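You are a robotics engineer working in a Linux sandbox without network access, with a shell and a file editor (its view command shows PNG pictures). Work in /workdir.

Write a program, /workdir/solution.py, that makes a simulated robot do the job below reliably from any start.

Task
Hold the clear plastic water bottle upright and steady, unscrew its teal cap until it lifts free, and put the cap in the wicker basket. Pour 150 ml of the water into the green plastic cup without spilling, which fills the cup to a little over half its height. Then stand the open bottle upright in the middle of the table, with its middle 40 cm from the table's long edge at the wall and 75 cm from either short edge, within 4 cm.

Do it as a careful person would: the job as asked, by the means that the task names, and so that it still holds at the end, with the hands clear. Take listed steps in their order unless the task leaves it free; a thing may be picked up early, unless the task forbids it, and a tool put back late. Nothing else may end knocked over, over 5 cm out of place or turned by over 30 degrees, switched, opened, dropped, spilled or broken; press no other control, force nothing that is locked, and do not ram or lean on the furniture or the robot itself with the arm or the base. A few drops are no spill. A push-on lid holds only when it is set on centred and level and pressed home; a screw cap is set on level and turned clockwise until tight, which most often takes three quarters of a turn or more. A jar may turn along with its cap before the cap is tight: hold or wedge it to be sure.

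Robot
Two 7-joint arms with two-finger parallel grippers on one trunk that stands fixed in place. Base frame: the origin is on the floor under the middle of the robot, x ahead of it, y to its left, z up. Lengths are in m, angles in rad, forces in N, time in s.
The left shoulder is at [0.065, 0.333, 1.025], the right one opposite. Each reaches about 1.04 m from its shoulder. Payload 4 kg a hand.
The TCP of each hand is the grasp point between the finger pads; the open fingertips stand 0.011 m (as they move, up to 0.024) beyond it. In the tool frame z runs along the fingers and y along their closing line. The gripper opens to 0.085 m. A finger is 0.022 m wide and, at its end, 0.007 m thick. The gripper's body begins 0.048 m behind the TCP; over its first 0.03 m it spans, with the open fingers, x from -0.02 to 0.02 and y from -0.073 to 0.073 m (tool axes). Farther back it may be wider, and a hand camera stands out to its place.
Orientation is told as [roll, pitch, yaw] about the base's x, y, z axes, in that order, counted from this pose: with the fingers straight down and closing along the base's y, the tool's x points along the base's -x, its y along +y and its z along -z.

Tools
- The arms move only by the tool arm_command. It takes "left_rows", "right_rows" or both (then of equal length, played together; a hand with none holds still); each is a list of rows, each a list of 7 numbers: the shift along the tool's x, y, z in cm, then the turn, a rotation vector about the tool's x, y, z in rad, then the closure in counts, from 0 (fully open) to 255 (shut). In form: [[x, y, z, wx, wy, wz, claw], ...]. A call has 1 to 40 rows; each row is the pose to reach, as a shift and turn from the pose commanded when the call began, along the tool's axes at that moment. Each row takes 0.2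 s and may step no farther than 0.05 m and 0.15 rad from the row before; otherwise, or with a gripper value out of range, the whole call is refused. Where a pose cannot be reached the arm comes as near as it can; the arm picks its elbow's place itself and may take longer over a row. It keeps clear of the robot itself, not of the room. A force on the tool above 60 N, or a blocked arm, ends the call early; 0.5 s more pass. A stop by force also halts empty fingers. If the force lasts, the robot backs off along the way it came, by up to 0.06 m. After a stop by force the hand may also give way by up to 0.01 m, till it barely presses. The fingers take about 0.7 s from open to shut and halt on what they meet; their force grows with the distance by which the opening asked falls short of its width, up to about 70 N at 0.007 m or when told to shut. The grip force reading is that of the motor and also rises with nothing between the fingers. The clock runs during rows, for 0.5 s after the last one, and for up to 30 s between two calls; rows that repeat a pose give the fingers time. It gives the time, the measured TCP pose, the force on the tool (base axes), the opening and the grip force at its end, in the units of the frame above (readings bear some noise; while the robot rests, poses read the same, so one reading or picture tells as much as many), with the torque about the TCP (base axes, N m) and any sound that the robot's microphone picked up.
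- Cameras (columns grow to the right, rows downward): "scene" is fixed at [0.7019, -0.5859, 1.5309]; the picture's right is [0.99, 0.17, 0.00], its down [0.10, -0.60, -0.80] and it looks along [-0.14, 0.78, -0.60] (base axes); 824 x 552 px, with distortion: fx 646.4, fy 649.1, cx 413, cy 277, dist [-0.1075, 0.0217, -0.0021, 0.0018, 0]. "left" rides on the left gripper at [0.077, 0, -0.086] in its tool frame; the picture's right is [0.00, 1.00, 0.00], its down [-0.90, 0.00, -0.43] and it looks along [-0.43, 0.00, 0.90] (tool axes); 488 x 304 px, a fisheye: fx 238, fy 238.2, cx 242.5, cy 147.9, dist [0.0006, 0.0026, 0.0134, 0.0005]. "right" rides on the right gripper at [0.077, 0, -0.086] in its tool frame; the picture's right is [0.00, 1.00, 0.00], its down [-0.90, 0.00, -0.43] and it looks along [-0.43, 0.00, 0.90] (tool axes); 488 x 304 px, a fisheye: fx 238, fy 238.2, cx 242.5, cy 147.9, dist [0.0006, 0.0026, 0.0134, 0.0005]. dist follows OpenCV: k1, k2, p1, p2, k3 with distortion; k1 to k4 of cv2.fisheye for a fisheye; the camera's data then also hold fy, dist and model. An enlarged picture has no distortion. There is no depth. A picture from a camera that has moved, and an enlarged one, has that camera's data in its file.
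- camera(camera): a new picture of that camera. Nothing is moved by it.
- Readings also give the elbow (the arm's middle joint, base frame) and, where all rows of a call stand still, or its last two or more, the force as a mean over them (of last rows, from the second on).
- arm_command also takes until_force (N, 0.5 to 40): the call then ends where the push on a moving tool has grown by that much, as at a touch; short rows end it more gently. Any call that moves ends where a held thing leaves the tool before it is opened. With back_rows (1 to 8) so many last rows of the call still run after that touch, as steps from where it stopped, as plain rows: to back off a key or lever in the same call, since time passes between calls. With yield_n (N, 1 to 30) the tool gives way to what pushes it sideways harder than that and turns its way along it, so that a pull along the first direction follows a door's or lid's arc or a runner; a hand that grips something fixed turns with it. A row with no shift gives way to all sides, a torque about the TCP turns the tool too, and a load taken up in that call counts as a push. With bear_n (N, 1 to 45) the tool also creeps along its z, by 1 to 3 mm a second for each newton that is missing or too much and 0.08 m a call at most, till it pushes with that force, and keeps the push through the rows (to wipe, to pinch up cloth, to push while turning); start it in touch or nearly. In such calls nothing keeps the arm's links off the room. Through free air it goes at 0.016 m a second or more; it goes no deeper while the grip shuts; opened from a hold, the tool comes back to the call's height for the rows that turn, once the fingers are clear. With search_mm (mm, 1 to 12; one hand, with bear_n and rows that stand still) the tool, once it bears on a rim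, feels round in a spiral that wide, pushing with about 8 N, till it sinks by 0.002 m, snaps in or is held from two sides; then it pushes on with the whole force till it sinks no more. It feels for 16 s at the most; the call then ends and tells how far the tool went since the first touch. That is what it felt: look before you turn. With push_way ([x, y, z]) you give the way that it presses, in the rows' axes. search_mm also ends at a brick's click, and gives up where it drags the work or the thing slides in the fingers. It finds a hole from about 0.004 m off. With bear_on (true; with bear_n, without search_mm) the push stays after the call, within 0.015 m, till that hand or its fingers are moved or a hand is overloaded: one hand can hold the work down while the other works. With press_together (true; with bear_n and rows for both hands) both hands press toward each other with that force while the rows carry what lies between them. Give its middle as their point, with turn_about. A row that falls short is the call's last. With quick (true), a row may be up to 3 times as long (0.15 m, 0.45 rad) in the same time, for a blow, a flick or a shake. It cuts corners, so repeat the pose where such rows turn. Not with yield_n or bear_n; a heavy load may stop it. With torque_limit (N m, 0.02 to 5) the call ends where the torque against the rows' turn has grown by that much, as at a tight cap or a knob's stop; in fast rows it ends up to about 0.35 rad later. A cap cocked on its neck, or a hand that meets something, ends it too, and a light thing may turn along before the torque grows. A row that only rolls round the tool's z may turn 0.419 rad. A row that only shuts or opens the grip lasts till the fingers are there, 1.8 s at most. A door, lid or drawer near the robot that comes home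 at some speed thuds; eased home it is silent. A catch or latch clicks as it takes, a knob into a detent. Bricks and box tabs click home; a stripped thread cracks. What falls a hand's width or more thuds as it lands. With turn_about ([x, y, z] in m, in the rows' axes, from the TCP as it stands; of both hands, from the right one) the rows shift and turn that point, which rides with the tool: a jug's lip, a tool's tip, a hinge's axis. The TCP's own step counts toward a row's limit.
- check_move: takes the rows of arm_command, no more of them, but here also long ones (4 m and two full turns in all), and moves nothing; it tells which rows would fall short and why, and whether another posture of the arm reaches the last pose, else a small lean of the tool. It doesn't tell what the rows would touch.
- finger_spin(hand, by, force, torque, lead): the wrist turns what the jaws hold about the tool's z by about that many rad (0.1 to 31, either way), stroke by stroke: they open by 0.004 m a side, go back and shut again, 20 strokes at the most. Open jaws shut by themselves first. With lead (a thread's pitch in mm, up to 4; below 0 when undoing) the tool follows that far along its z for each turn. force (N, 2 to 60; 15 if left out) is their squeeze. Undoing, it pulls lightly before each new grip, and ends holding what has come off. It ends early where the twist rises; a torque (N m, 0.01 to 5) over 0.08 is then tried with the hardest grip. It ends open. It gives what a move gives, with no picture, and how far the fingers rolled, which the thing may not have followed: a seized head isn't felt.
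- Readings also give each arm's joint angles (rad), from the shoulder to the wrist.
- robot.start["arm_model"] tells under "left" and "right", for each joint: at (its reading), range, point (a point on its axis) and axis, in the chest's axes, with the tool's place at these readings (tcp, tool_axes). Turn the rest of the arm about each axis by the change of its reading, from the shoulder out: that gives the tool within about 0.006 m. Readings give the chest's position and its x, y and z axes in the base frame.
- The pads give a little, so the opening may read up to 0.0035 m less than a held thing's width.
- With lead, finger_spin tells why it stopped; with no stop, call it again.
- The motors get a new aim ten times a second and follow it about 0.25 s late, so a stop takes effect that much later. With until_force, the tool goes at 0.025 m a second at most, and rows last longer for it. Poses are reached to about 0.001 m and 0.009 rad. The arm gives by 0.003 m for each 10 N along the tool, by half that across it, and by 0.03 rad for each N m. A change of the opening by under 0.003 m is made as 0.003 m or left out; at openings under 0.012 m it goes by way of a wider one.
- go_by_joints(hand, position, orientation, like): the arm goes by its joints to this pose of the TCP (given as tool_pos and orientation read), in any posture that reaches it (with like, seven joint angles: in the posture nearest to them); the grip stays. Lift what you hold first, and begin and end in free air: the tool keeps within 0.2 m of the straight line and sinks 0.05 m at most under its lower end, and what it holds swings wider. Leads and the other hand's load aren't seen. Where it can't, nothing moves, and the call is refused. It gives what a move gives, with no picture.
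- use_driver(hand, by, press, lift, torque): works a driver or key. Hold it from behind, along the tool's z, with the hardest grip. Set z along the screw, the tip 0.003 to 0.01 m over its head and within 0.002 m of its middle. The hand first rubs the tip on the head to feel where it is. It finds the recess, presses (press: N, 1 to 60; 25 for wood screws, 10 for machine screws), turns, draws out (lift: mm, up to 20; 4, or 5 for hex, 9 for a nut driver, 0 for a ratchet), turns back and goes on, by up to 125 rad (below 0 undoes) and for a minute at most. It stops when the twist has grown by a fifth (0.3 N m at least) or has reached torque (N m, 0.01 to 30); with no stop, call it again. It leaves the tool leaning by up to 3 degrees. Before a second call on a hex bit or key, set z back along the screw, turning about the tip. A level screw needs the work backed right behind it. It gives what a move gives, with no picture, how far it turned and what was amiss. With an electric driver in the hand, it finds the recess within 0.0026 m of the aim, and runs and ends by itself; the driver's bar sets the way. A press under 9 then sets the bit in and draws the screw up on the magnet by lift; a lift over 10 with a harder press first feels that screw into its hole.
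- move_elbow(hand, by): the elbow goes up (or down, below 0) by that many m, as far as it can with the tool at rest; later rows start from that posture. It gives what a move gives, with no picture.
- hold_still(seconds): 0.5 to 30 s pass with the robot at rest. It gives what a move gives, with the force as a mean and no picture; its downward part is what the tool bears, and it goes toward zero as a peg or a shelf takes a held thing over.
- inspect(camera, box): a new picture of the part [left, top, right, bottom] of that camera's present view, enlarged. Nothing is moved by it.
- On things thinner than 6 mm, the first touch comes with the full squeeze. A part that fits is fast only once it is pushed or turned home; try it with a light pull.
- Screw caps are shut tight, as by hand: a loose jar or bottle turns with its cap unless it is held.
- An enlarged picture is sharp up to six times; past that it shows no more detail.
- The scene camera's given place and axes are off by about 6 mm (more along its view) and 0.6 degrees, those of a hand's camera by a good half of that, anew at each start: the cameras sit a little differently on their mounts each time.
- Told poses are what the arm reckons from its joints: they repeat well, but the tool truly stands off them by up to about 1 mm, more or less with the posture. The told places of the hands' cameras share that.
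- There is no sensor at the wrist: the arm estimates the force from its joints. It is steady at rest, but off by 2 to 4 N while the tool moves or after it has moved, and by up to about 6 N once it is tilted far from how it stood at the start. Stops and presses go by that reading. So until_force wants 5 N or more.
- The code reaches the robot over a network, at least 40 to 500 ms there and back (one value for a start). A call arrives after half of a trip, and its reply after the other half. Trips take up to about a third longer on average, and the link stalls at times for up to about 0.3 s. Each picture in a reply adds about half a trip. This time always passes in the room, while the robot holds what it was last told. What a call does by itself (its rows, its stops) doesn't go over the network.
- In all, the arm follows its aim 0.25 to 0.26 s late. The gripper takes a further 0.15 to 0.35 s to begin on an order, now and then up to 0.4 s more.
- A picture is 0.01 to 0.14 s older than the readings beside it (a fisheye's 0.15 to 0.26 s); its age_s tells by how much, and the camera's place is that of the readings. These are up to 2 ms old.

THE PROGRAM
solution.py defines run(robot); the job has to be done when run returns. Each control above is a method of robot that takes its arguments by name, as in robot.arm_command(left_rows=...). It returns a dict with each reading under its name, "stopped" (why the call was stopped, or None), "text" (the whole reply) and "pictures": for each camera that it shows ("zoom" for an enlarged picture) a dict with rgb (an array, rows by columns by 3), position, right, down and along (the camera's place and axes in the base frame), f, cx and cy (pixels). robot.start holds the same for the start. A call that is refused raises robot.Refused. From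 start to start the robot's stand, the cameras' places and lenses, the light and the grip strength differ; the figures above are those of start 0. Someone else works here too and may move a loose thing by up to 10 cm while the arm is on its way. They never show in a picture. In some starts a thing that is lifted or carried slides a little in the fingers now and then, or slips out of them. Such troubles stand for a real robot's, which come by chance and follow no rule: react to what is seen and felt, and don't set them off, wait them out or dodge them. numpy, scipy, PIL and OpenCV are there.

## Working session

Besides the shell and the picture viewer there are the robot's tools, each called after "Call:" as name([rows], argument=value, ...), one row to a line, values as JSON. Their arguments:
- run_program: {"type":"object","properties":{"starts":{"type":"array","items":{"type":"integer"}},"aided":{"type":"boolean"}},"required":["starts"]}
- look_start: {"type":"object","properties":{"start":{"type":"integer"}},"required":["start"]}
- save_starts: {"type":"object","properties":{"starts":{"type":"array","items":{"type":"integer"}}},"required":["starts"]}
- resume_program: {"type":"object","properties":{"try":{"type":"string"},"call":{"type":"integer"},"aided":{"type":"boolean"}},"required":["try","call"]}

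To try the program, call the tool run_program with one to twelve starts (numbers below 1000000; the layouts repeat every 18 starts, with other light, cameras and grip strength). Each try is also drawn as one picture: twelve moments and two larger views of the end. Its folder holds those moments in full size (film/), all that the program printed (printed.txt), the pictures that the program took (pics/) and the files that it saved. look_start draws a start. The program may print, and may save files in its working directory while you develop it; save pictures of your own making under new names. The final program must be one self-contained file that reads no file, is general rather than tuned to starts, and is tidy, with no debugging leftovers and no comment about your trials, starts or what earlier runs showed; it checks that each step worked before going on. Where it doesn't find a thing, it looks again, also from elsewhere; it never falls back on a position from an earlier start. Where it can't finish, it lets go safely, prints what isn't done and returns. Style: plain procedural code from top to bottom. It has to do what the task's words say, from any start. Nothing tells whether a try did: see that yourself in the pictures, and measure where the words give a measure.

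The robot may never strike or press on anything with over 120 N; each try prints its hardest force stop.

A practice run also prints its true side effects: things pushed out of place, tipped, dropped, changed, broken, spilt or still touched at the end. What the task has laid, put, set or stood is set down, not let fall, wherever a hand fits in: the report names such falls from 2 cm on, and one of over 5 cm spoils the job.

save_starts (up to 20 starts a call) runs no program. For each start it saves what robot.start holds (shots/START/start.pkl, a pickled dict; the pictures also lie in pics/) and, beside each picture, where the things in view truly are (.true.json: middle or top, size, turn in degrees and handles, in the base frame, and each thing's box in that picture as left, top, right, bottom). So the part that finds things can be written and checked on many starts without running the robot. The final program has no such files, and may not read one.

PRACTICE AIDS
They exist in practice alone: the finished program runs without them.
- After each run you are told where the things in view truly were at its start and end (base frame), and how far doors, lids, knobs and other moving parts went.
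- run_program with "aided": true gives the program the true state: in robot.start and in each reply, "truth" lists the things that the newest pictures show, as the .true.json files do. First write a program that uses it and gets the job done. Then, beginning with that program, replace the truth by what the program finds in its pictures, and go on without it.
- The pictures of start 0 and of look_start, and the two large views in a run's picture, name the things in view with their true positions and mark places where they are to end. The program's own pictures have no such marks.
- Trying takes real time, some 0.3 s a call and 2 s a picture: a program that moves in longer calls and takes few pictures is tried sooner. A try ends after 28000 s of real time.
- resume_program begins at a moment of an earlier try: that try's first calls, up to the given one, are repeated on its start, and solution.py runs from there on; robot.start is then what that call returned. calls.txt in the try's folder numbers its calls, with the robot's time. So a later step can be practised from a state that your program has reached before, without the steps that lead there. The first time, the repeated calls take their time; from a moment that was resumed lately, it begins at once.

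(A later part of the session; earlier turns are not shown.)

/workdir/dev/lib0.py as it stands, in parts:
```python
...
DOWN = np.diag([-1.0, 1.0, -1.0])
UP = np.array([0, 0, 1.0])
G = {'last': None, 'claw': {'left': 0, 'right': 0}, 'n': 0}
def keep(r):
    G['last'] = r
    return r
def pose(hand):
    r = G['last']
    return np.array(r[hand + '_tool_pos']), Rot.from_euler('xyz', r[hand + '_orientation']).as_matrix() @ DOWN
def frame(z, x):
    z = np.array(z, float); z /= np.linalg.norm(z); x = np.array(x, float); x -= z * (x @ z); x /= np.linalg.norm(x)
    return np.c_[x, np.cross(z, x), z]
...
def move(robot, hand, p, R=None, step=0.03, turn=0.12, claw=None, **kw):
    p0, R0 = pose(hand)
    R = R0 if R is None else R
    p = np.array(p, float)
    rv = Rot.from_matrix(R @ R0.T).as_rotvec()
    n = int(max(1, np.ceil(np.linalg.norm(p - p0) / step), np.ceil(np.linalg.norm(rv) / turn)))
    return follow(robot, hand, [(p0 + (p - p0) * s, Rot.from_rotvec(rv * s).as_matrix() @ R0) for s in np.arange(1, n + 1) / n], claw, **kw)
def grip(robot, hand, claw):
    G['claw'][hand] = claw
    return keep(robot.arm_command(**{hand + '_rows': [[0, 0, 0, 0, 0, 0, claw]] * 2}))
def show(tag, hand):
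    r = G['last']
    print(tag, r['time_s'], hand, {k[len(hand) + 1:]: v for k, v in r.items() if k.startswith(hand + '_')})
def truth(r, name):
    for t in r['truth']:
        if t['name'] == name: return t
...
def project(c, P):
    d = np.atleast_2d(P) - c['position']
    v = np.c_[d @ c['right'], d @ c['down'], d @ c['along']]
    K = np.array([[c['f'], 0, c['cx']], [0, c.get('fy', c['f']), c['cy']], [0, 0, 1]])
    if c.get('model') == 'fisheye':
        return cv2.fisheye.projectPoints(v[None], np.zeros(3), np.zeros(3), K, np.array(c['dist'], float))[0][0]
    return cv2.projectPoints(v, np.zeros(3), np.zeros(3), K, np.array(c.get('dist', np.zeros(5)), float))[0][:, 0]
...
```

Call:
run_program(starts=[0], aided=true)

```text
start 0: the program ran to its end; ended at 73 s after 36 calls; force stops 0; side effects: water bottle broken; water bottle is still touched; water bottle/cap is still touched; picture: runs/003_start0/film.png
truly, at the start (base frame, m): water bottle middle [0.67, 0.12, 0.906], turned -90.0 degrees; plastic cup middle [0.67, -0.08, 0.84], turned -90.0 degrees; wooden table top [0.85, 0.15, 0.79], turned -90.0 degrees; bottle cap middle [0.67, 0.12, 1.018], turned -90.0 degrees
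truly, at the end (base frame, m): water bottle middle [0.6, 0.12, 0.907], turned -80.0 degrees; plastic cup middle [0.67, -0.08, 0.84], turned -90.0 degrees; wooden table top [0.85, 0.15, 0.79], turned -90.0 degrees; bottle cap middle [0.601, 0.12, 1.027], turned -140.0 degrees; wicker basket middle [0.65, 0.4, 0.845], turned 0.0 degrees
072, 0.1], 'yaw': -90.0, 'tilt': 0, 'foot_top_z': [0.79, 0.89]}, {'name': 'wooden table', 'top': [0.85, 0.15, 0.79], 'size': [1.46, 0.76], 'yaw': -90.0}, {'name': 'bottle cap', 'centre': [0.602, 0.121, 1.019], 'size': [0.033, 0.033, 0.016], 'yaw': -89.0, 'tilt': 0, 'foot_top_z': [1.01, 1.027]}, {'name': 'wicker basket', 'centre': [0.65, 0.4, 0.845], 'size': [0.34, 0.22, 0.11], 'yaw': 0.0, 'tilt': 0, 'foot_top_z': [0.79, 0.9]}]
above 56.9 left {'tool_pos': [0.6006, 0.1203, 1.0893], 'orientation': [0.002, 0.002, 0.002], 'ft_force': [-0.2, -2.0, 2.5], 'moment': [0.35, -0.14, -0.06], 'gripper_width': 0.0851, 'gripper_force': 0.1, 'joint angles': [0.557, 0.716, 0.538, 0.723, -0.349, 1.768, 2.937], 'elbow': [0.2999, 0.1878, 1.34]}
at cap 59.4 left {'tool_pos': [0.5987, 0.1194, 1.0345], 'orientation': [0.0, 0.0, -0.002], 'ft_force': [-0.9, 0.1, 2.1], 'moment': [0.02, -0.23, -0.05], 'gripper_width': 0.0525, 'gripper_force': 0.0, 'joint angles': [0.604, 0.707, 0.553, 0.932, -0.347, 1.583, 2.974], 'elbow': [0.2899, 0.179, 1.343]}
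time_s: 72.4
left_tool_pos: [0.5995, 0.1219, 1.0434]
left_orientation: [0.0, 0.0, -0.876]
left_ft_force: [1.4, -1.6, 2.7]
left_moment: [0.36, 0.08, -0.07]
left_gripper_width: 0.0323
left_gripper_force: 69.0
left_joint angles: [0.817, 0.885, 1.316, 0.922, -0.878, 1.799, -2.168]
left_elbow: [0.293, 0.0971, 1.2862]
right_tool_pos: [0.6002, 0.12, 0.8899]
right_orientation: [0.691, 1.571, -2.014]
right_ft_force: [0.4, 3.3, -3.3]
right_moment: [0.44, -0.14, -0.9]
right_gripper_width: 0.0571
right_gripper_force: 18.3
right_joint angles: [0.768, 1.147, -0.164, 1.908, -0.394, -1.541, 0.175]
right_elbow: [0.339, -0.0681, 1.1988]
chest position: [0.0001, 0.0, 1.0247]
chest axes: [[1.0, 0.0, 0.0], [0.0, 1.0, 0.0], [0.0, 0.0, 1.0]]
fingers rolled: -5.411
strokes: 2
stopped: it has come off its thread and is still held
[{'name': 'water bottle', 'centre': [0.6, 0.12, 0.907], 'size': [0.068, 0.068, 0.233], 'yaw': -80.0, 'tilt': 0, 'foot_top_z': [0.79, 1.023]}, {'name': 'plastic cup', 'centre': [0.67, -0.08, 0.84], 'size': [0.074, 0.072, 0.1], 'yaw': -90.0, 'tilt': 0, 'foot_top_z': [0.79, 0.89]}, {'name': 'wooden table', 'top': [0.85, 0.15, 0.79], 'size': [1.46, 0.76], 'yaw': -90.0}, {'name': 'bottle cap', 'centre': [0.601, 0.12, 1.027], 'size': [0.033, 0.033, 0.016], 'yaw': -140.0, 'tilt': 0, 'foot_top_z': [1.019, 1.035]}, {'name': 'wicker basket', 'centre': [0.65, 0.4, 0.845], 'size': [0.34, 0.22, 0.11], 'yaw': 0.0, 'tilt': 0, 'foot_top_z': [0.79, 0.9]}]
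```

```bash
cd /workdir; cut -c1-330 runs/003_start0/printed.txt | head -60; ls runs/003_start0/pics | grep png; cat runs/003_start0/calls.txt | tr '\n' ';'
```

```text
left away 1.6 left {'tool_pos': [0.3602, 0.3002, 1.2001], 'orientation': [-0.002, 0.002, 0.0], 'ft_force': [3.1, 0.2, 2.2], 'moment': [0.03, 0.2, -0.07], 'gripper_width': 0.0851, 'gripper_force': 0.1, 'joint angles': [0.841, -0.044, 0.714, 1.398, 0.026, 1.777, 3.018], 'elbow': [0.0559, 0.3451, 1.4451]}
time_s: 11.5
left_tool_pos: [0.3601, 0.3002, 1.2001]
left_orientation: [0.0, 0.0, 0.0]
left_ft_force: [2.8, 0.9, 1.8]
left_moment: [-0.1, 0.26, 0.07]
left_gripper_width: 0.0851
left_gripper_force: 0.1
left_joint angles: [0.843, -0.044, 0.712, 1.4, 0.03, 1.775, 3.018]
left_elbow: [0.0559, 0.3451, 1.4451]
right_tool_pos: [0.5245, 0.052, 1.0401]
right_orientation: [0.742, 1.567, -1.958]
right_ft_force: [0.3, 3.6, -1.6]
right_moment: [0.49, -0.12, -0.93]
right_gripper_width: 0.0851
right_gripper_force: 0.0
right_joint angles: [0.733, 0.705, -0.265, 2.307, -0.489, -1.518, 0.223]
right_elbow: [0.265, -0.153, 1.346]
chest position: [0.0001, 0.0, 1.0247]
chest axes: [[1.0, 0.0, 0.0], [0.0, 1.0, 0.0], [0.0, 0.0, 1.0]]
(array([0.5245, 0.052 , 1.0401]), array([[ 0.0014,  0.4274,  0.9041],
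       [ 0.0035, -0.9041,  0.4274],
       [ 1.    ,  0.0026, -0.0028]])) [[ 0.      0.4226  0.9063]
 [ 0.     -0.9063  0.4226]
 [ 1.      0.      0.    ]]
pre 14.0 right {'tool_pos': [0.5528, 0.0656, 0.8899], 'orientation': [-2.506, 1.564, 1.068], 'ft_force': [0.8, 2.1, -0.7], 'moment': [0.42, 0.0, -0.54], 'gripper_width': 0.0851, 'gripper_force': 0.0, 'joint angles': [0.761, 1.159, -0.171, 2.131, -0.4, -1.772, 0.084], 'elbow': [0.3429, -0.068, 1.194]}
[0.67 0.12 0.79]
at 17.5 right {'tool_pos': [0.6702, 0.1193, 0.8892], 'orientation': [0.78, 1.571, -1.93], 'ft_force': [-0.1, 1.7, -0.6], 'moment': [0.31, -0.02, -0.64], 'gripper_width': 0.0851, 'gripper_force': 0.0, 'joint angles': [0.684, 1.162, -0.127, 1.745, -0.309, -1.379, 0.183], 'elbow': [0.363, -0.09, 1.192]}
grip 45 19.3 right {'tool_pos': [0.6702, 0.1198, 0.8899], 'orientation': [0.551, 1.571, -2.157], 'ft_force': [0.3, 3.4, -0.8], 'mean force': [0.41, 3.1, -0.73], 'moment': [0.35, -0.06, -0.82], 'gripper_width': 0.0703, 'gripper_force': 0.1, 'joint angles': [0.684, 1.161, -0.127, 1.745, -0.307, -1.377, 0.183], 'elbow': [0.3621, -0
grip 55 20.9 right {'tool_pos': [0.6703, 0.1198, 0.8899], 'orientation': [0.567, 1.571, -2.143], 'ft_force': [0.3, 3.4, -0.9], 'mean force': [0.35, 3.4, -0.88], 'moment': [0.35, -0.07, -0.84], 'gripper_width': 0.0673, 'gripper_force': 0.1, 'joint angles': [0.684, 1.161, -0.127, 1.745, -0.307, -1.377, 0.183], 'elbow': [0.3621, -0
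grip 65 22.0 right {'tool_pos': [0.6701, 0.1197, 0.89], 'orientation': [0.433, 1.571, -2.276], 'ft_force': [-0.1, 2.8, -0.9], 'mean force': [0.22, 3.21, -0.91], 'moment': [0.37, -0.09, -0.8], 'gripper_width': 0.0647, 'gripper_force': 9.0, 'joint angles': [0.684, 1.161, -0.127, 1.745, -0.307, -1.379, 0.183], 'elbow': [0.3619, -0.
grip 75 24.1 right {'tool_pos': [0.67, 0.1196, 0.89], 'orientation': [0.709, 1.571, -1.989], 'ft_force': [-0.4, 3.0, -2.1], 'mean force': [-0.18, 2.97, -1.52], 'moment': [0.43, -0.27, -0.76], 'gripper_width': 0.0627, 'gripper_force': 22.6, 'joint angles': [0.681, 1.161, -0.126, 1.749, -0.293, -1.379, 0.178], 'elbow': [0.3629, -0
grip 90 26.5 right {'tool_pos': [0.6703, 0.1201, 0.8901], 'orientation': [2.85, 1.571, 0.145], 'ft_force': [0.8, 2.4, -2.8], 'mean force': [-0.38, 2.52, -2.48], 'moment': [0.54, -0.43, -0.63], 'gripper_width': 0.0581, 'gripper_force': 24.1, 'joint angles': [0.682, 1.162, -0.126, 1.745, -0.298, -1.379, 0.18], 'elbow': [0.3628, -0
[{'name': 'water bottle', 'centre': [0.672, 0.121, 0.907], 'size': [0.068, 0.068, 0.233], 'yaw': -89.0, 'tilt': 0, 'foot_top_z': [0.79, 1.023]}, {'name': 'plastic cup', 'centre': [0.67, -0.08, 0.84], 'size': [0.074, 0.072, 0.1], 'yaw': -90.0, 'tilt': 0, 'foot_top_z': [0.79, 0.89]}, {'name': 'wooden table', 'top': [0.85, 0.15, 0.
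on table 30.8 right {'tool_pos': [0.6703, 0.1201, 0.8901], 'orientation': [2.915, 1.571, 0.208], 'ft_force': [0.7, 2.6, -2.8], 'mean force': [0.74, 2.57, -2.78], 'moment': [0.54, -0.43, -0.63], 'gripper_width': 0.0581, 'gripper_force': 24.7, 'joint angles': [0.682, 1.162, -0.126, 1.745, -0.3, -1.379, 0.18], 'elbow': [0.3628, -0.
lift 32.1 right {'tool_pos': [0.6699, 0.1196, 0.8987], 'orientation': [0.557, 1.569, -2.149], 'ft_force': [2.0, 3.5, -6.0], 'moment': [0.55, -0.38, -0.74], 'gripper_width': 0.0581, 'gripper_force': 24.6, 'joint angles': [0.681, 1.14, -0.127, 1.758, -0.304, -1.365, 0.185], 'elbow': [0.36, -0.0941, 1.202]}
lifted 35.8 right {'tool_pos': [0.6699, 0.1199, 0.8995], 'orientation': [0.656, 1.571, -2.049], 'ft_force': [1.9, 3.6, -6.1], 'mean force': [1.93, 3.56, -6.1], 'moment': [0.55, -0.4, -0.75], 'gripper_width': 0.0581, 'gripper_force': 25.2, 'joint angles': [0.681, 1.138, -0.127, 1.758, -0.304, -1.365, 0.185], 'elbow': [0.36, -0.09
lifted 39.5 right {'tool_pos': [0.6699, 0.1199, 0.8995], 'orientation': [0.647, 1.571, -2.058], 'ft_force': [1.9, 3.6, -6.1], 'mean force': [1.93, 3.57, -6.11], 'moment': [0.55, -0.4, -0.75], 'gripper_width': 0.0581, 'gripper_force': 24.5, 'joint angles': [0.681, 1.138, -0.127, 1.758, -0.304, -1.365, 0.185], 'elbow': [0.36, -0.0
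lifted 43.2 right {'tool_pos': [0.6699, 0.1199, 0.8995], 'orientation': [0.653, 1.571, -2.053], 'ft_force': [2.0, 3.6, -6.1], 'mean force': [1.94, 3.59, -6.12], 'moment': [0.55, -0.4, -0.75], 'gripper_width': 0.0581, 'gripper_force': 24.8, 'joint angles': [0.681, 1.138, -0.127, 1.758, -0.304, -1.365, 0.185], 'elbow': [0.36, -0.0
moved 44.9 right {'tool_pos': [0.5999, 0.1204, 0.9005], 'orientation': [0.667, 1.571, -2.038], 'ft_force': [1.0, 2.2, -4.0], 'moment': [0.5, 0.01, -0.71], 'gripper_width': 0.0581, 'gripper_force': 24.5, 'joint angles': [0.766, 1.121, -0.168, 1.918, -0.4, -1.529, 0.183], 'elbow': [0.3359, -0.072, 1.2091]}
lifted 48.6 right {'tool_pos': [0.6002, 0.1203, 0.9003], 'orientation': [0.634, 1.571, -2.072], 'ft_force': [0.9, 2.1, -4.0], 'mean force': [0.88, 2.13, -3.98], 'moment': [0.49, 0.02, -0.71], 'gripper_width': 0.0581, 'gripper_force': 24.5, 'joint angles': [0.766, 1.121, -0.168, 1.918, -0.398, -1.527, 0.183], 'elbow': [0.3369, -0
down 49.9 right {'tool_pos': [0.6002, 0.12, 0.89], 'orientation': [0.951, 1.571, -1.752], 'ft_force': [1.4, 3.7, -3.6], 'moment': [0.43, -0.1, -0.66], 'gripper_width': 0.0581, 'gripper_force': 24.6, 'joint angles': [0.768, 1.147, -0.164, 1.908, -0.394, -1.543, 0.175], 'elbow': [0.339, -0.0681, 1.1988]}
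down 53.7 right {'tool_pos': [0.6001, 0.12, 0.89], 'orientation': [1.192, 1.571, -1.511], 'ft_force': [1.5, 3.6, -2.2], 'mean force': [1.52, 3.6, -2.58], 'moment': [0.45, -0.14, -0.67], 'gripper_width': 0.0581, 'gripper_force': 24.7, 'joint angles': [0.768, 1.147, -0.164, 1.908, -0.394, -1.543, 0.175], 'elbow': [0.339, -0.0681, 
[{'name': 'water bottle', 'centre': [0.602, 0.121, 0.907], 'size': [0.068, 0.068, 0.233], 'yaw': -89.0, 'tilt': 0, 'foot_top_z': [0.79, 1.023]}, {'name': 'plastic cup', 'centre': [0.67, -0.08, 0.84], 'size': [0.074, 0.072, 0.1], 'yaw': -90.0, 'tilt': 0, 'foot_top_z': [0.79, 0.89]}, {'name': 'wooden table', 'top': [0.85, 0.15, 0.
above 56.9 left {'tool_pos': [0.6006, 0.1203, 1.0893], 'orientation': [0.002, 0.002, 0.002], 'ft_force': [-0.2, -2.0, 2.5], 'moment': [0.35, -0.14, -0.06], 'gripper_width': 0.0851, 'gripper_force': 0.1, 'joint angles': [0.557, 0.716, 0.538, 0.723, -0.349, 1.768, 2.937], 'elbow': [0.2999, 0.1878, 1.34]}
at cap 59.4 left {'tool_pos': [0.5987, 0.1194, 1.0345], 'orientation': [0.0, 0.0, -0.002], 'ft_force': [-0.9, 0.1, 2.1], 'moment': [0.02, -0.23, -0.05], 'gripper_width': 0.0525, 'gripper_force': 0.0, 'joint angles': [0.604, 0.707, 0.553, 0.932, -0.347, 1.583, 2.974], 'elbow': [0.2899, 0.179, 1.343]}
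time_s: 72.4
left_tool_pos: [0.5995, 0.1219, 1.0434]
left_orientation: [0.0, 0.0, -0.876]
left_ft_force: [1.4, -1.6, 2.7]
left_moment: [0.36, 0.08, -0.07]
left_gripper_width: 0.0323
left_gripper_force: 69.0
left_joint angles: [0.817, 0.885, 1.316, 0.922, -0.878, 1.799, -2.168]
left_elbow: [0.293, 0.0971, 1.2862]
right_tool_pos: [0.6002, 0.12, 0.8899]
right_orientation: [0.691, 1.571, -2.014]
right_ft_force: [0.4, 3.3, -3.3]
right_moment: [0.44, -0.14, -0.9]
right_gripper_width: 0.0571
000_left.png
000_right.png
000_scene.png
004_scene.png
005_right.png
007_right.png
008_zoom.png
009_scene.png
011_right.png
019_right.png
020_scene.png
034_scene.png
036_left.png
037_zoom.png
040_left.png
043_left.png
044_scene.png
045_zoom.png
1 1.6 s arm_command;2 11.5 s go_by_joints;3 11.7 s camera;4 12.0 s camera;5 14.0 s arm_command;6 14.2 s camera;7 14.5 s inspect;8 14.8 s camera;9 17.5 s arm_command;10 17.7 s camera;11 19.3 s arm_command;12 20.9 s arm_command;13 22.0 s arm_command;14 24.1 s arm_command;15 26.5 s arm_command;16 26.7 s camera;17 27.0 s camera;18 30.8 s hold_still;19 32.1 s arm_command;20 35.8 s hold_still;21 39.5 s hold_still;22 43.2 s hold_still;23 44.9 s arm_command;24 48.6 s hold_still;25 49.9 s arm_command;26 53.7 s hold_still;27 53.9 s camera;28 56.9 s arm_command;29 57.1 s camera;30 57.4 s inspect;31 59.4 s arm_command;32 59.6 s camera;33 72.4 s finger_spin;34 72.6 s camera;35 73.0 s camera;36 73.3 s inspect;
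```

View /workdir/runs/003_start0/film.png

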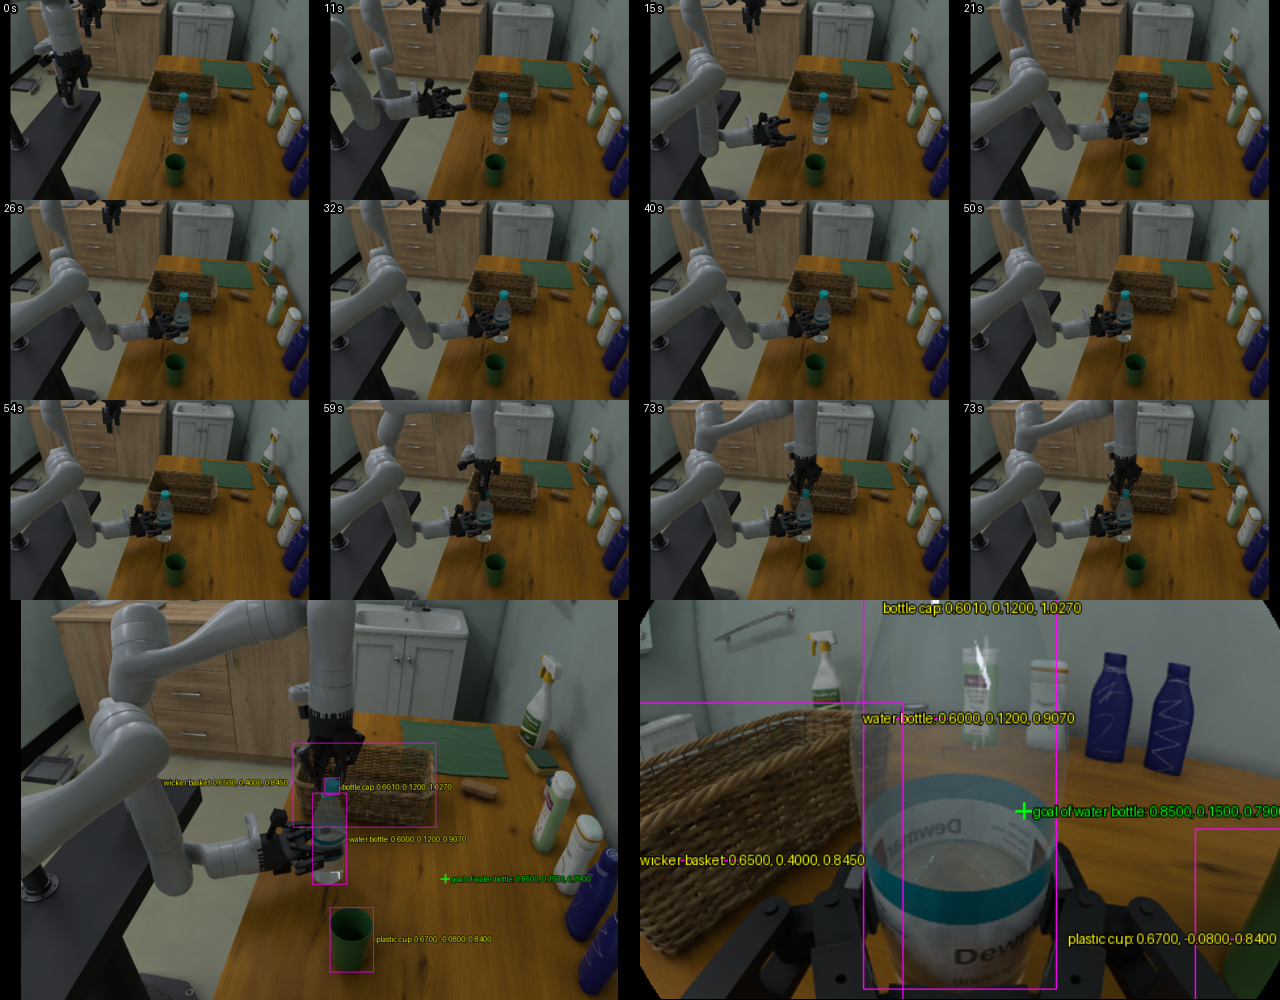

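```bash
cd /workdir/dev; cat > mont.py <<'EOF'
import sys
from PIL import Image, ImageDraw
out=sys.argv[1]; cols=int(sys.argv[2]); w=int(sys.argv[3]); fs=sys.argv[4:]
ims=[Image.open(f).convert('RGB') for f in fs]
ims=[i.resize((w,int(i.height*w/i.width)),Image.LANCZOS) for i in ims]
h=max(i.height for i in ims); rows=(len(ims)+cols-1)//cols
W=Image.new('RGB',(cols*w,rows*h))
for k,(i,f) in enumerate(zip(ims,fs)):
    ImageDraw.Draw(i).text((3,3),'/'.join(f.replace('/pics','').split('/')[-2:]),fill=(255,255,0))
    W.paste(i,((k%cols)*w,(k//cols)*h))
W.save(out)
EOF
cd ../runs/003_start0/pics; python3 /workdir/dev/mont.py /tmp/a.png 3 560 005_right.png 007_right.png 008_zoom.png 011_right.png 019_right.png 036_left.png 037_zoom.png 043_left.png 045_zoom.png
```

```text
(no output)
```

View /tmp/a.png

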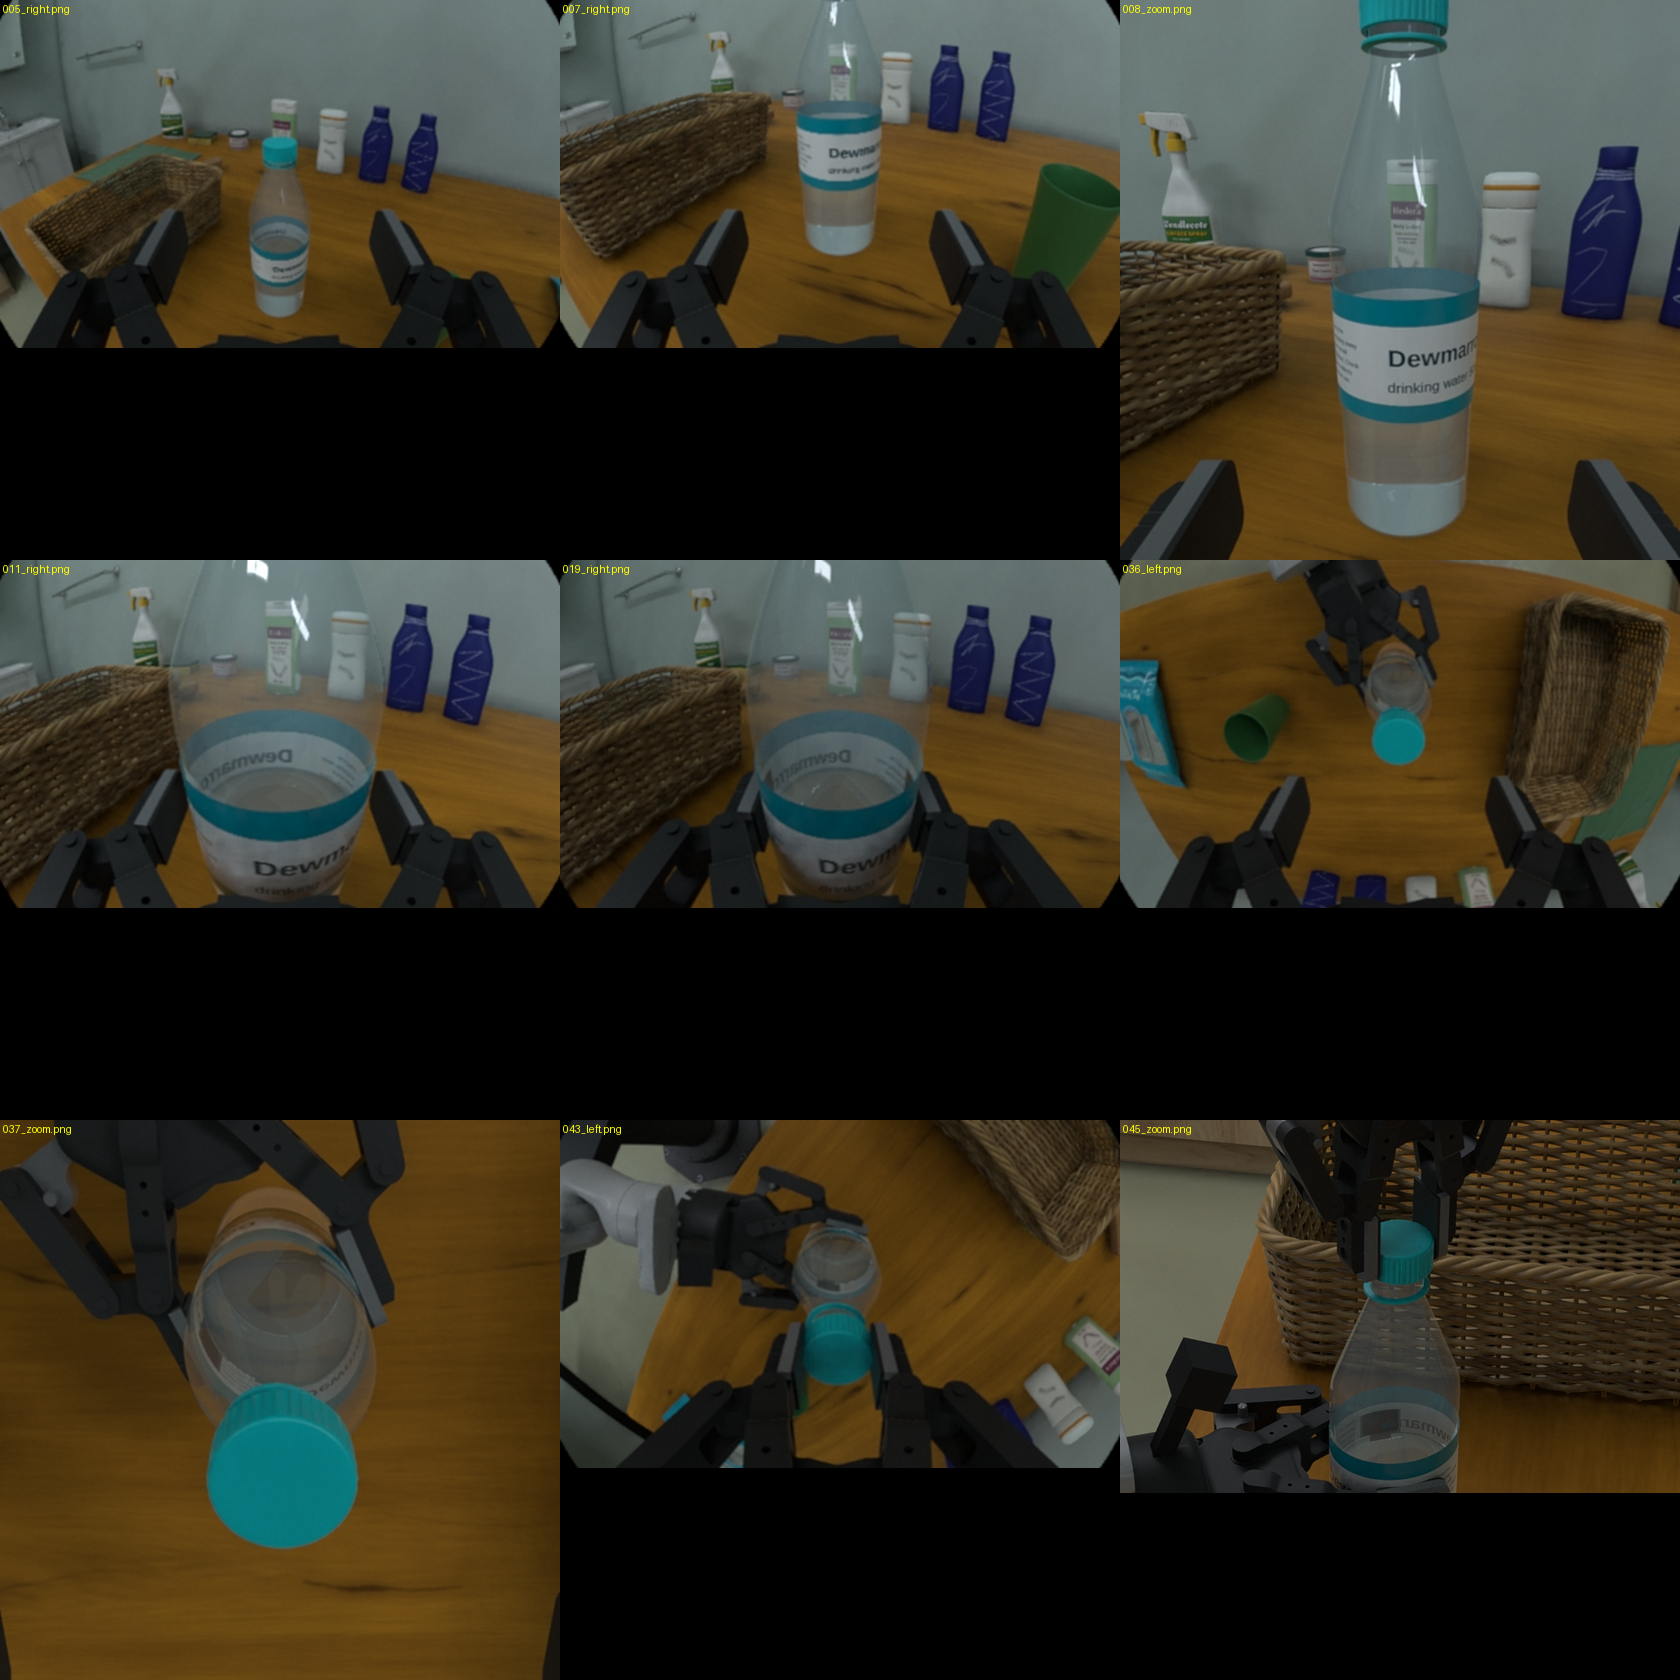

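```bash
cd /workdir/dev; cat > e2.py <<'EOF'
def run(robot):
    keep(robot.hold_still(seconds=0.5))
    for c in (60, 66, 69, 72, 75):
        grip(robot, 'right', 40)
        r = grip(robot, 'right', c); print(c, r['right_gripper_width'], r['right_gripper_force'])
        r = robot.hold_still(seconds=2); print('   ', r['right_gripper_width'], r['right_gripper_force'], [l for l in r['text'].split('\n') if not l.startswith(('left','right','chest'))])
    grip(robot, 'right', 0)
EOF
cat lib0.py e2.py > ../solution.py
```

```text
(no output)
```

Call:
resume_program(try="003_start0", call=10, aided=true)

```text
start 0: the program ran to its end; ended at 51 s after 17 calls; force stops 0; side effects: none; picture: runs/004_start0/film.png
truly, at the start (base frame, m): water bottle middle [0.67, 0.12, 0.906], turned -90.0 degrees; plastic cup middle [0.67, -0.08, 0.84], turned -90.0 degrees; wooden table top [0.85, 0.15, 0.79], turned -90.0 degrees; bottle cap middle [0.67, 0.12, 1.018], turned -90.0 degrees
truly, at the end (base frame, m): water bottle middle [0.671, 0.12, 0.906], turned -89.0 degrees; plastic cup middle [0.67, -0.08, 0.84], turned -90.0 degrees; wooden table top [0.85, 0.15, 0.79], turned -90.0 degrees; bottle cap middle [0.671, 0.12, 1.018], turned -89.0 degrees; wicker basket middle [0.65, 0.4, 0.845], turned 0.0 degrees; lotion bottle middle [1.109, 0.057, 0.884], turned -88.0 degrees; powder bottle middle [1.111, 0.176, 0.863], turned -87.0 degrees; bottle cap middle [1.111, 0.176, 0.94], turned -87.0 degrees
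60 0.066 3.5
    0.066 4.1 ['time_s: 24.7']
66 0.0644 10.8
    0.0644 10.3 ['time_s: 30.4']
69 0.0644 12.1
    0.0644 12.2 ['time_s: 36.3']
72 0.0634 18.8
    0.0634 19.3 ['time_s: 43.0']
75 0.0627 24.7
    0.0627 25.0 ['time_s: 49.4']
```

```bash
cd /workdir/dev; cat > e2.py <<'EOF'
def run(robot):
    keep(robot.hold_still(seconds=0.5))
    for c in (75, 77, 79, 81, 83, 85, 75, 66):
        grip(robot, 'right', 50)
        r = grip(robot, 'right', c); print(c, r['right_gripper_width'], r['right_gripper_force'], [l for l in r['text'].split('\n') if not l.startswith(('left','right','chest'))])
        r = robot.hold_still(seconds=1); print('   ', r['right_gripper_width'], r['right_gripper_force'], [l for l in r['text'].split('\n') if not l.startswith(('left','right','chest'))])
    grip(robot, 'right', 0)
EOF
cat lib0.py e2.py > ../solution.py
```

```text
(no output)
```

Call:
resume_program(try="003_start0", call=10, aided=true)

```text
start 0: the program ran to its end; ended at 64 s after 26 calls; force stops 0; side effects: water bottle broken; picture: runs/005_start0/film.png
truly, at the start (base frame, m): water bottle middle [0.67, 0.12, 0.906], turned -90.0 degrees; plastic cup middle [0.67, -0.08, 0.84], turned -90.0 degrees; wooden table top [0.85, 0.15, 0.79], turned -90.0 degrees; bottle cap middle [0.67, 0.12, 1.018], turned -90.0 degrees
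truly, at the end (base frame, m): water bottle middle [0.674, 0.122, 0.906], turned -89.0 degrees; plastic cup middle [0.67, -0.08, 0.84], turned -90.0 degrees; wooden table top [0.85, 0.15, 0.79], turned -90.0 degrees; bottle cap middle [0.674, 0.122, 1.018], turned -89.0 degrees; wicker basket middle [0.65, 0.4, 0.845], turned 0.0 degrees; lotion bottle middle [1.109, 0.057, 0.884], turned -88.0 degrees; powder bottle middle [1.111, 0.176, 0.863], turned -87.0 degrees; bottle cap middle [1.111, 0.176, 0.94], turned -87.0 degrees
75 0.0627 24.6 ['time_s: 22.9']
    0.0627 24.5 ['time_s: 24.6']
77 0.0627 24.8 ['time_s: 28.5']
    0.0627 25.3 ['time_s: 30.2']
79 0.0617 26.3 ['time_s: 34.1']
    0.0617 26.4 ['time_s: 35.8']
81 0.0607 27.3 ['time_s: 39.4']
    0.0607 27.2 ['time_s: 41.0']
83 0.0607 26.2 ['time_s: 44.8']
    0.0607 26.2 ['time_s: 46.5']
85 0.0601 28.8 ['time_s: 49.8']
    0.0601 28.7 ['time_s: 51.5']
75 0.0611 6.2 ['time_s: 55.3', 'heard: crack', 'stopped in row 2 (right hand): the held thing left the tool; the commanded pose is now the measured one']
    0.0611 5.3 ['time_s: 57.0']
66 0.0634 0.0 ['time_s: 60.0']
    0.0634 0.1 ['time_s: 61.7']
```

```bash
cd /workdir/dev; cat > util.py <<'EOF'
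import json, numpy as np, cv2
from lib0 import project
def load(f):
    c=json.load(open(f.replace('.png','.json')))
    for k in ('position','right','down','along','dist'):
        if k in c: c[k]=np.array(c[k],float)
    c['rgb']=cv2.imread(f)[:,:,::-1].copy()
    return c
def ring(C,r,n=90,axis=(0,0,1)):
    a=np.array(axis,float); u=np.cross(a,[1,0,0.01]); u/=np.linalg.norm(u); v=np.cross(a,u)
    t=np.linspace(0,2*np.pi,n)[:,None]
    return np.array(C)+r*(np.cos(t)*u+np.sin(t)*v)
def ray(c,uv):
    uv=np.atleast_2d(np.array(uv,float))
    K=np.array([[c['f'],0,c['cx']],[0,c.get('fy',c['f']),c['cy']],[0,0,1]])
    if c.get('model')=='fisheye': x=cv2.fisheye.undistortPoints(uv[None],K,c['dist'])[0]
    else: x=cv2.undistortPoints(uv[:,None],K,c.get('dist',np.zeros(5)))[:,0]
    d=x[:,:1]*c['right']+x[:,1:]*c['down']+c['along']
    return d/np.linalg.norm(d,axis=1,keepdims=True)
def rectify(c,O,u,v,ru,rv,res):
    a=np.arange(ru[0],ru[1],res); b=np.arange(rv[1],rv[0],-res)
    A,B=np.meshgrid(a,b); P=O+A[...,None]*u+B[...,None]*v
    m=project(c,P.reshape(-1,3)).reshape(*A.shape,2).astype(np.float32)
    return cv2.remap(c['rgb'],m[...,0],m[...,1],cv2.INTER_CUBIC)
EOF
python3 -c "
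from util import *
c=load('/workdir/runs/003_start0/pics/008_zoom.png'); print({k:v for k,v in c.items() if k!='rgb'})
B=np.array([.67,.12,.79]); d=B-c['position']; d[2]=0; d/=np.linalg.norm(d); s=np.cross(d,[0,0,1])
im=rectify(c,B,s,np.array([0,0,1.]),(-.05,.05),(-.01,.24),0.00025)
im=cv2.convertScaleAbs(im,alpha=1.5)
for z in range(0,240,10):
    y=int((.24-z/1000)/.00025); cv2.line(im,(0,y),(25,y),(255,255,0),1); cv2.putText(im,str(z),(27,y+4),0,.4,(255,255,0),1)
cv2.imwrite('/tmp/a.png',im[:,:,::-1])
"
```

```text
{'position': array([0.4728, 0.0282, 0.9662]), 'right': array([ 0.4184, -0.9083, -0.0039]), 'down': array([-0.3876, -0.1748, -0.9051]), 'along': array([ 0.8214,  0.3802, -0.4252]), 'f': 401.3, 'cx': 247.5, 'cy': 336.9, 'age_s': 0.222}
```

View /tmp/a.png

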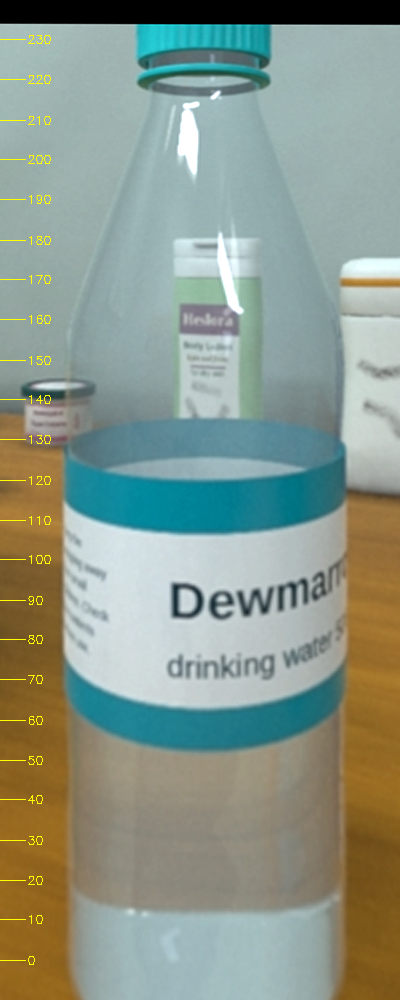

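```bash
cd /workdir/dev; cat > bot.py <<'EOF'
import numpy as np
PZ=np.array([0.001,0.006,0.155,0.17,0.19,0.21,0.216,0.233]); PR=np.array([0.029,0.0335,0.0335,0.0295,0.0225,0.0145,0.0115,0.0115])
def held(th,head=0):
    z=np.linspace(PZ[0],PZ[-1],800); r=np.interp(z,PZ,PR)
    # u: across the axis, upward side positive; height = z cos + u sin
    lip=PZ[-1]*np.cos(th)-PR[-1]*np.sin(th)+head
    u=np.clip((lip-z*np.cos(th))/np.sin(th)/r,-1,1)
    return np.trapezoid(r*r*(np.arcsin(u)+u*np.sqrt(1-u*u)+np.pi/2),z)*1e6
if __name__=='__main__':
    for d in list(range(50,76,5))+list(range(76,96,1)): print(d, round(held(np.radians(d))), end=' | ')
EOF
python3 bot.py
cat > e3.py <<'EOF'
def run(robot):
    keep(robot.hold_still(seconds=0.5))
    B = np.array([0.67, 0.12, 0.79]); C = np.array([0.67, -0.08, 0.79])
    yaw = np.radians(25); d = np.array([np.cos(yaw), np.sin(yaw), 0])
    Rg = frame(d, UP)
    grip(robot, 'right', 72); show('grip', 'right')
    move(robot, 'right', B + UP * 0.105, Rg, step=0.004); show('lift', 'right')
    S = np.array([0.60, 0.12, 0.79])
    move(robot, 'right', S + UP * 0.105, Rg, step=0.015); show('moved', 'right')
    move(robot, 'right', S + UP * 0.10, Rg, step=0.004); show('down', 'right')
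    r = robot.camera(camera='scene'); print(truth(r, 'water bottle'))
    S[:2] = truth(r, 'bottle cap')['centre'][:2]
    move(robot, 'left', S + UP * 0.30, DOWN); show('above', 'left')
    move(robot, 'left', S + UP * 0.244, DOWN, step=0.01, claw=100); show('at cap', 'left')
    r = keep(robot.finger_spin(hand='left', by=-12, force=40, torque=2.0, lead=-3))
    print(r['text'][-200:]); show('spun', 'right'); show('spun', 'left')
    G['claw']['left'] = 255
    r = robot.camera(camera='scene'); print(truth(r, 'water bottle'))
    move(robot, 'left', pose('left')[0] + UP * 0.04, step=0.01); show('lifted', 'left')
    robot.camera(camera='left')
    K = np.array([0.65, 0.40, 0.79])
    r = move(robot, 'left', K + UP * 0.25, DOWN); show('over basket', 'left'); print(r['text'][-300:])
EOF
cat lib0.py e3.py > ../solution.py
```

```text
50 656 | 55 653 | 60 646 | 65 631 | 70 607 | 75 563 | 76 550 | 77 535 | 78 517 | 79 496 | 80 472 | 81 446 | 82 418 | 83 389 | 84 359 | 85 329 | 86 299 | 87 269 | 88 238 | 89 209 | 90 180 | 91 152 | 92 125 | 93 100 | 94 77 | 95 57 | 
```

Call:
resume_program(try="003_start0", call=10, aided=true)

```text
start 0: the program ran to its end; ended at 48 s after 13 calls; force stops 0; side effects: water bottle is still touched; water bottle/cap is still touched; picture: runs/006_start0/film.png
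truly, at the start (base frame, m): water bottle middle [0.67, 0.12, 0.906], turned -90.0 degrees; plastic cup middle [0.67, -0.08, 0.84], turned -90.0 degrees; wooden table top [0.85, 0.15, 0.79], turned -90.0 degrees; bottle cap middle [0.67, 0.12, 1.018], turned -90.0 degrees
truly, at the end (base frame, m): water bottle middle [0.599, 0.119, 0.907], turned -79.0 degrees; plastic cup middle [0.67, -0.08, 0.84], turned -90.0 degrees; wooden table top [0.85, 0.15, 0.79], turned -90.0 degrees; bottle cap middle [0.649, 0.4, 1.027], turned -79.0 degrees; wicker basket middle [0.65, 0.4, 0.845], turned 0.0 degrees; nail brush middle [0.95, 0.47, 0.807], turned -20.0 degrees
t_top_z': [0.79, 1.023]}
above 28.3 left {'tool_pos': [0.6008, 0.1197, 1.0899], 'orientation': [0.002, 0.003, 0.0], 'ft_force': [0.5, -1.5, 1.0], 'moment': [0.33, 0.05, -0.12], 'gripper_width': 0.0851, 'gripper_force': 0.1, 'joint angles': [0.553, 0.719, 0.536, 0.716, -0.349, 1.773, 2.936], 'elbow': [0.3008, 0.188, 1.3391]}
at cap 30.2 left {'tool_pos': [0.6007, 0.1193, 1.0336], 'orientation': [0.0, 0.002, -0.002], 'ft_force': [-1.1, -1.4, 2.9], 'moment': [0.3, -0.6, 0.12], 'gripper_width': 0.0525, 'gripper_force': 0.0, 'joint angles': [0.599, 0.712, 0.548, 0.923, -0.347, 1.585, 2.972], 'elbow': [0.293, 0.1791, 1.3409]}
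9, 1.1989]
chest position: [0.0001, 0.0, 1.0247]
chest axes: [[1.0, 0.0, 0.0], [0.0, 1.0, 0.0], [0.0, 0.0, 1.0]]
fingers rolled: -5.411
strokes: 2
stopped: it has come off its thread and is still held
spun 43.0 right {'tool_pos': [0.5999, 0.1198, 0.8898], 'orientation': [0.269, 1.569, -2.431], 'ft_force': [-0.7, 1.1, -1.0], 'moment': [0.47, 0.08, -0.62], 'gripper_width': 0.0624, 'gripper_force': 12.5, 'joint angles': [0.764, 1.145, -0.164, 1.911, -0.387, -1.541, 0.173], 'elbow': [0.3402, -0.069, 1.1989]}
spun 43.0 left {'tool_pos': [0.599, 0.1178, 1.0421], 'orientation': [0.004, -0.005, -0.874], 'ft_force': [1.9, -0.4, 1.9], 'moment': [0.22, -0.01, -0.07], 'gripper_width': 0.0323, 'gripper_force': 69.3, 'joint angles': [0.829, 0.887, 1.321, 0.929, -0.883, 1.791, -2.175], 'elbow': [0.291, 0.094, 1.2858]}
{'name': 'water bottle', 'centre': [0.599, 0.119, 0.907], 'size': [0.068, 0.068, 0.233], 'yaw': -79.0, 'tilt': 0, 'foot_top_z': [0.79, 1.023]}
lifted 45.0 left {'tool_pos': [0.5987, 0.1178, 1.0823], 'orientation': [0.004, -0.005, -0.874], 'ft_force': [2.1, -0.6, 1.0], 'moment': [0.17, 0.16, -0.12], 'gripper_width': 0.0323, 'gripper_force': 69.3, 'joint angles': [0.773, 0.855, 1.302, 0.789, -0.878, 1.89, -2.234], 'elbow': [0.297, 0.1118, 1.2958]}
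over basket 48.0 left {'tool_pos': [0.6496, 0.3996, 1.04], 'orientation': [0.002, -0.004, 0.002], 'ft_force': [-1.1, -3.1, 2.8], 'moment': [0.42, -0.4, 0.07], 'gripper_width': 0.032, 'gripper_force': 69.6, 'joint angles': [0.3, 0.934, 1.365, 0.848, -0.956, 1.84, -2.574], 'elbow': [0.3898, 0.239, 1.2701]}
_force: 12.3
right_joint angles: [0.764, 1.145, -0.164, 1.911, -0.387, -1.541, 0.173]
right_elbow: [0.3402, -0.069, 1.1989]
left joints allow a turn about the tool's z of: [5.934, -0.524]
chest position: [0.0001, -0.0001, 1.0247]
chest axes: [[1.0, 0.0, 0.0], [0.0, 1.0, 0.0001], [0.0, -0.0001, 1.0]]
```

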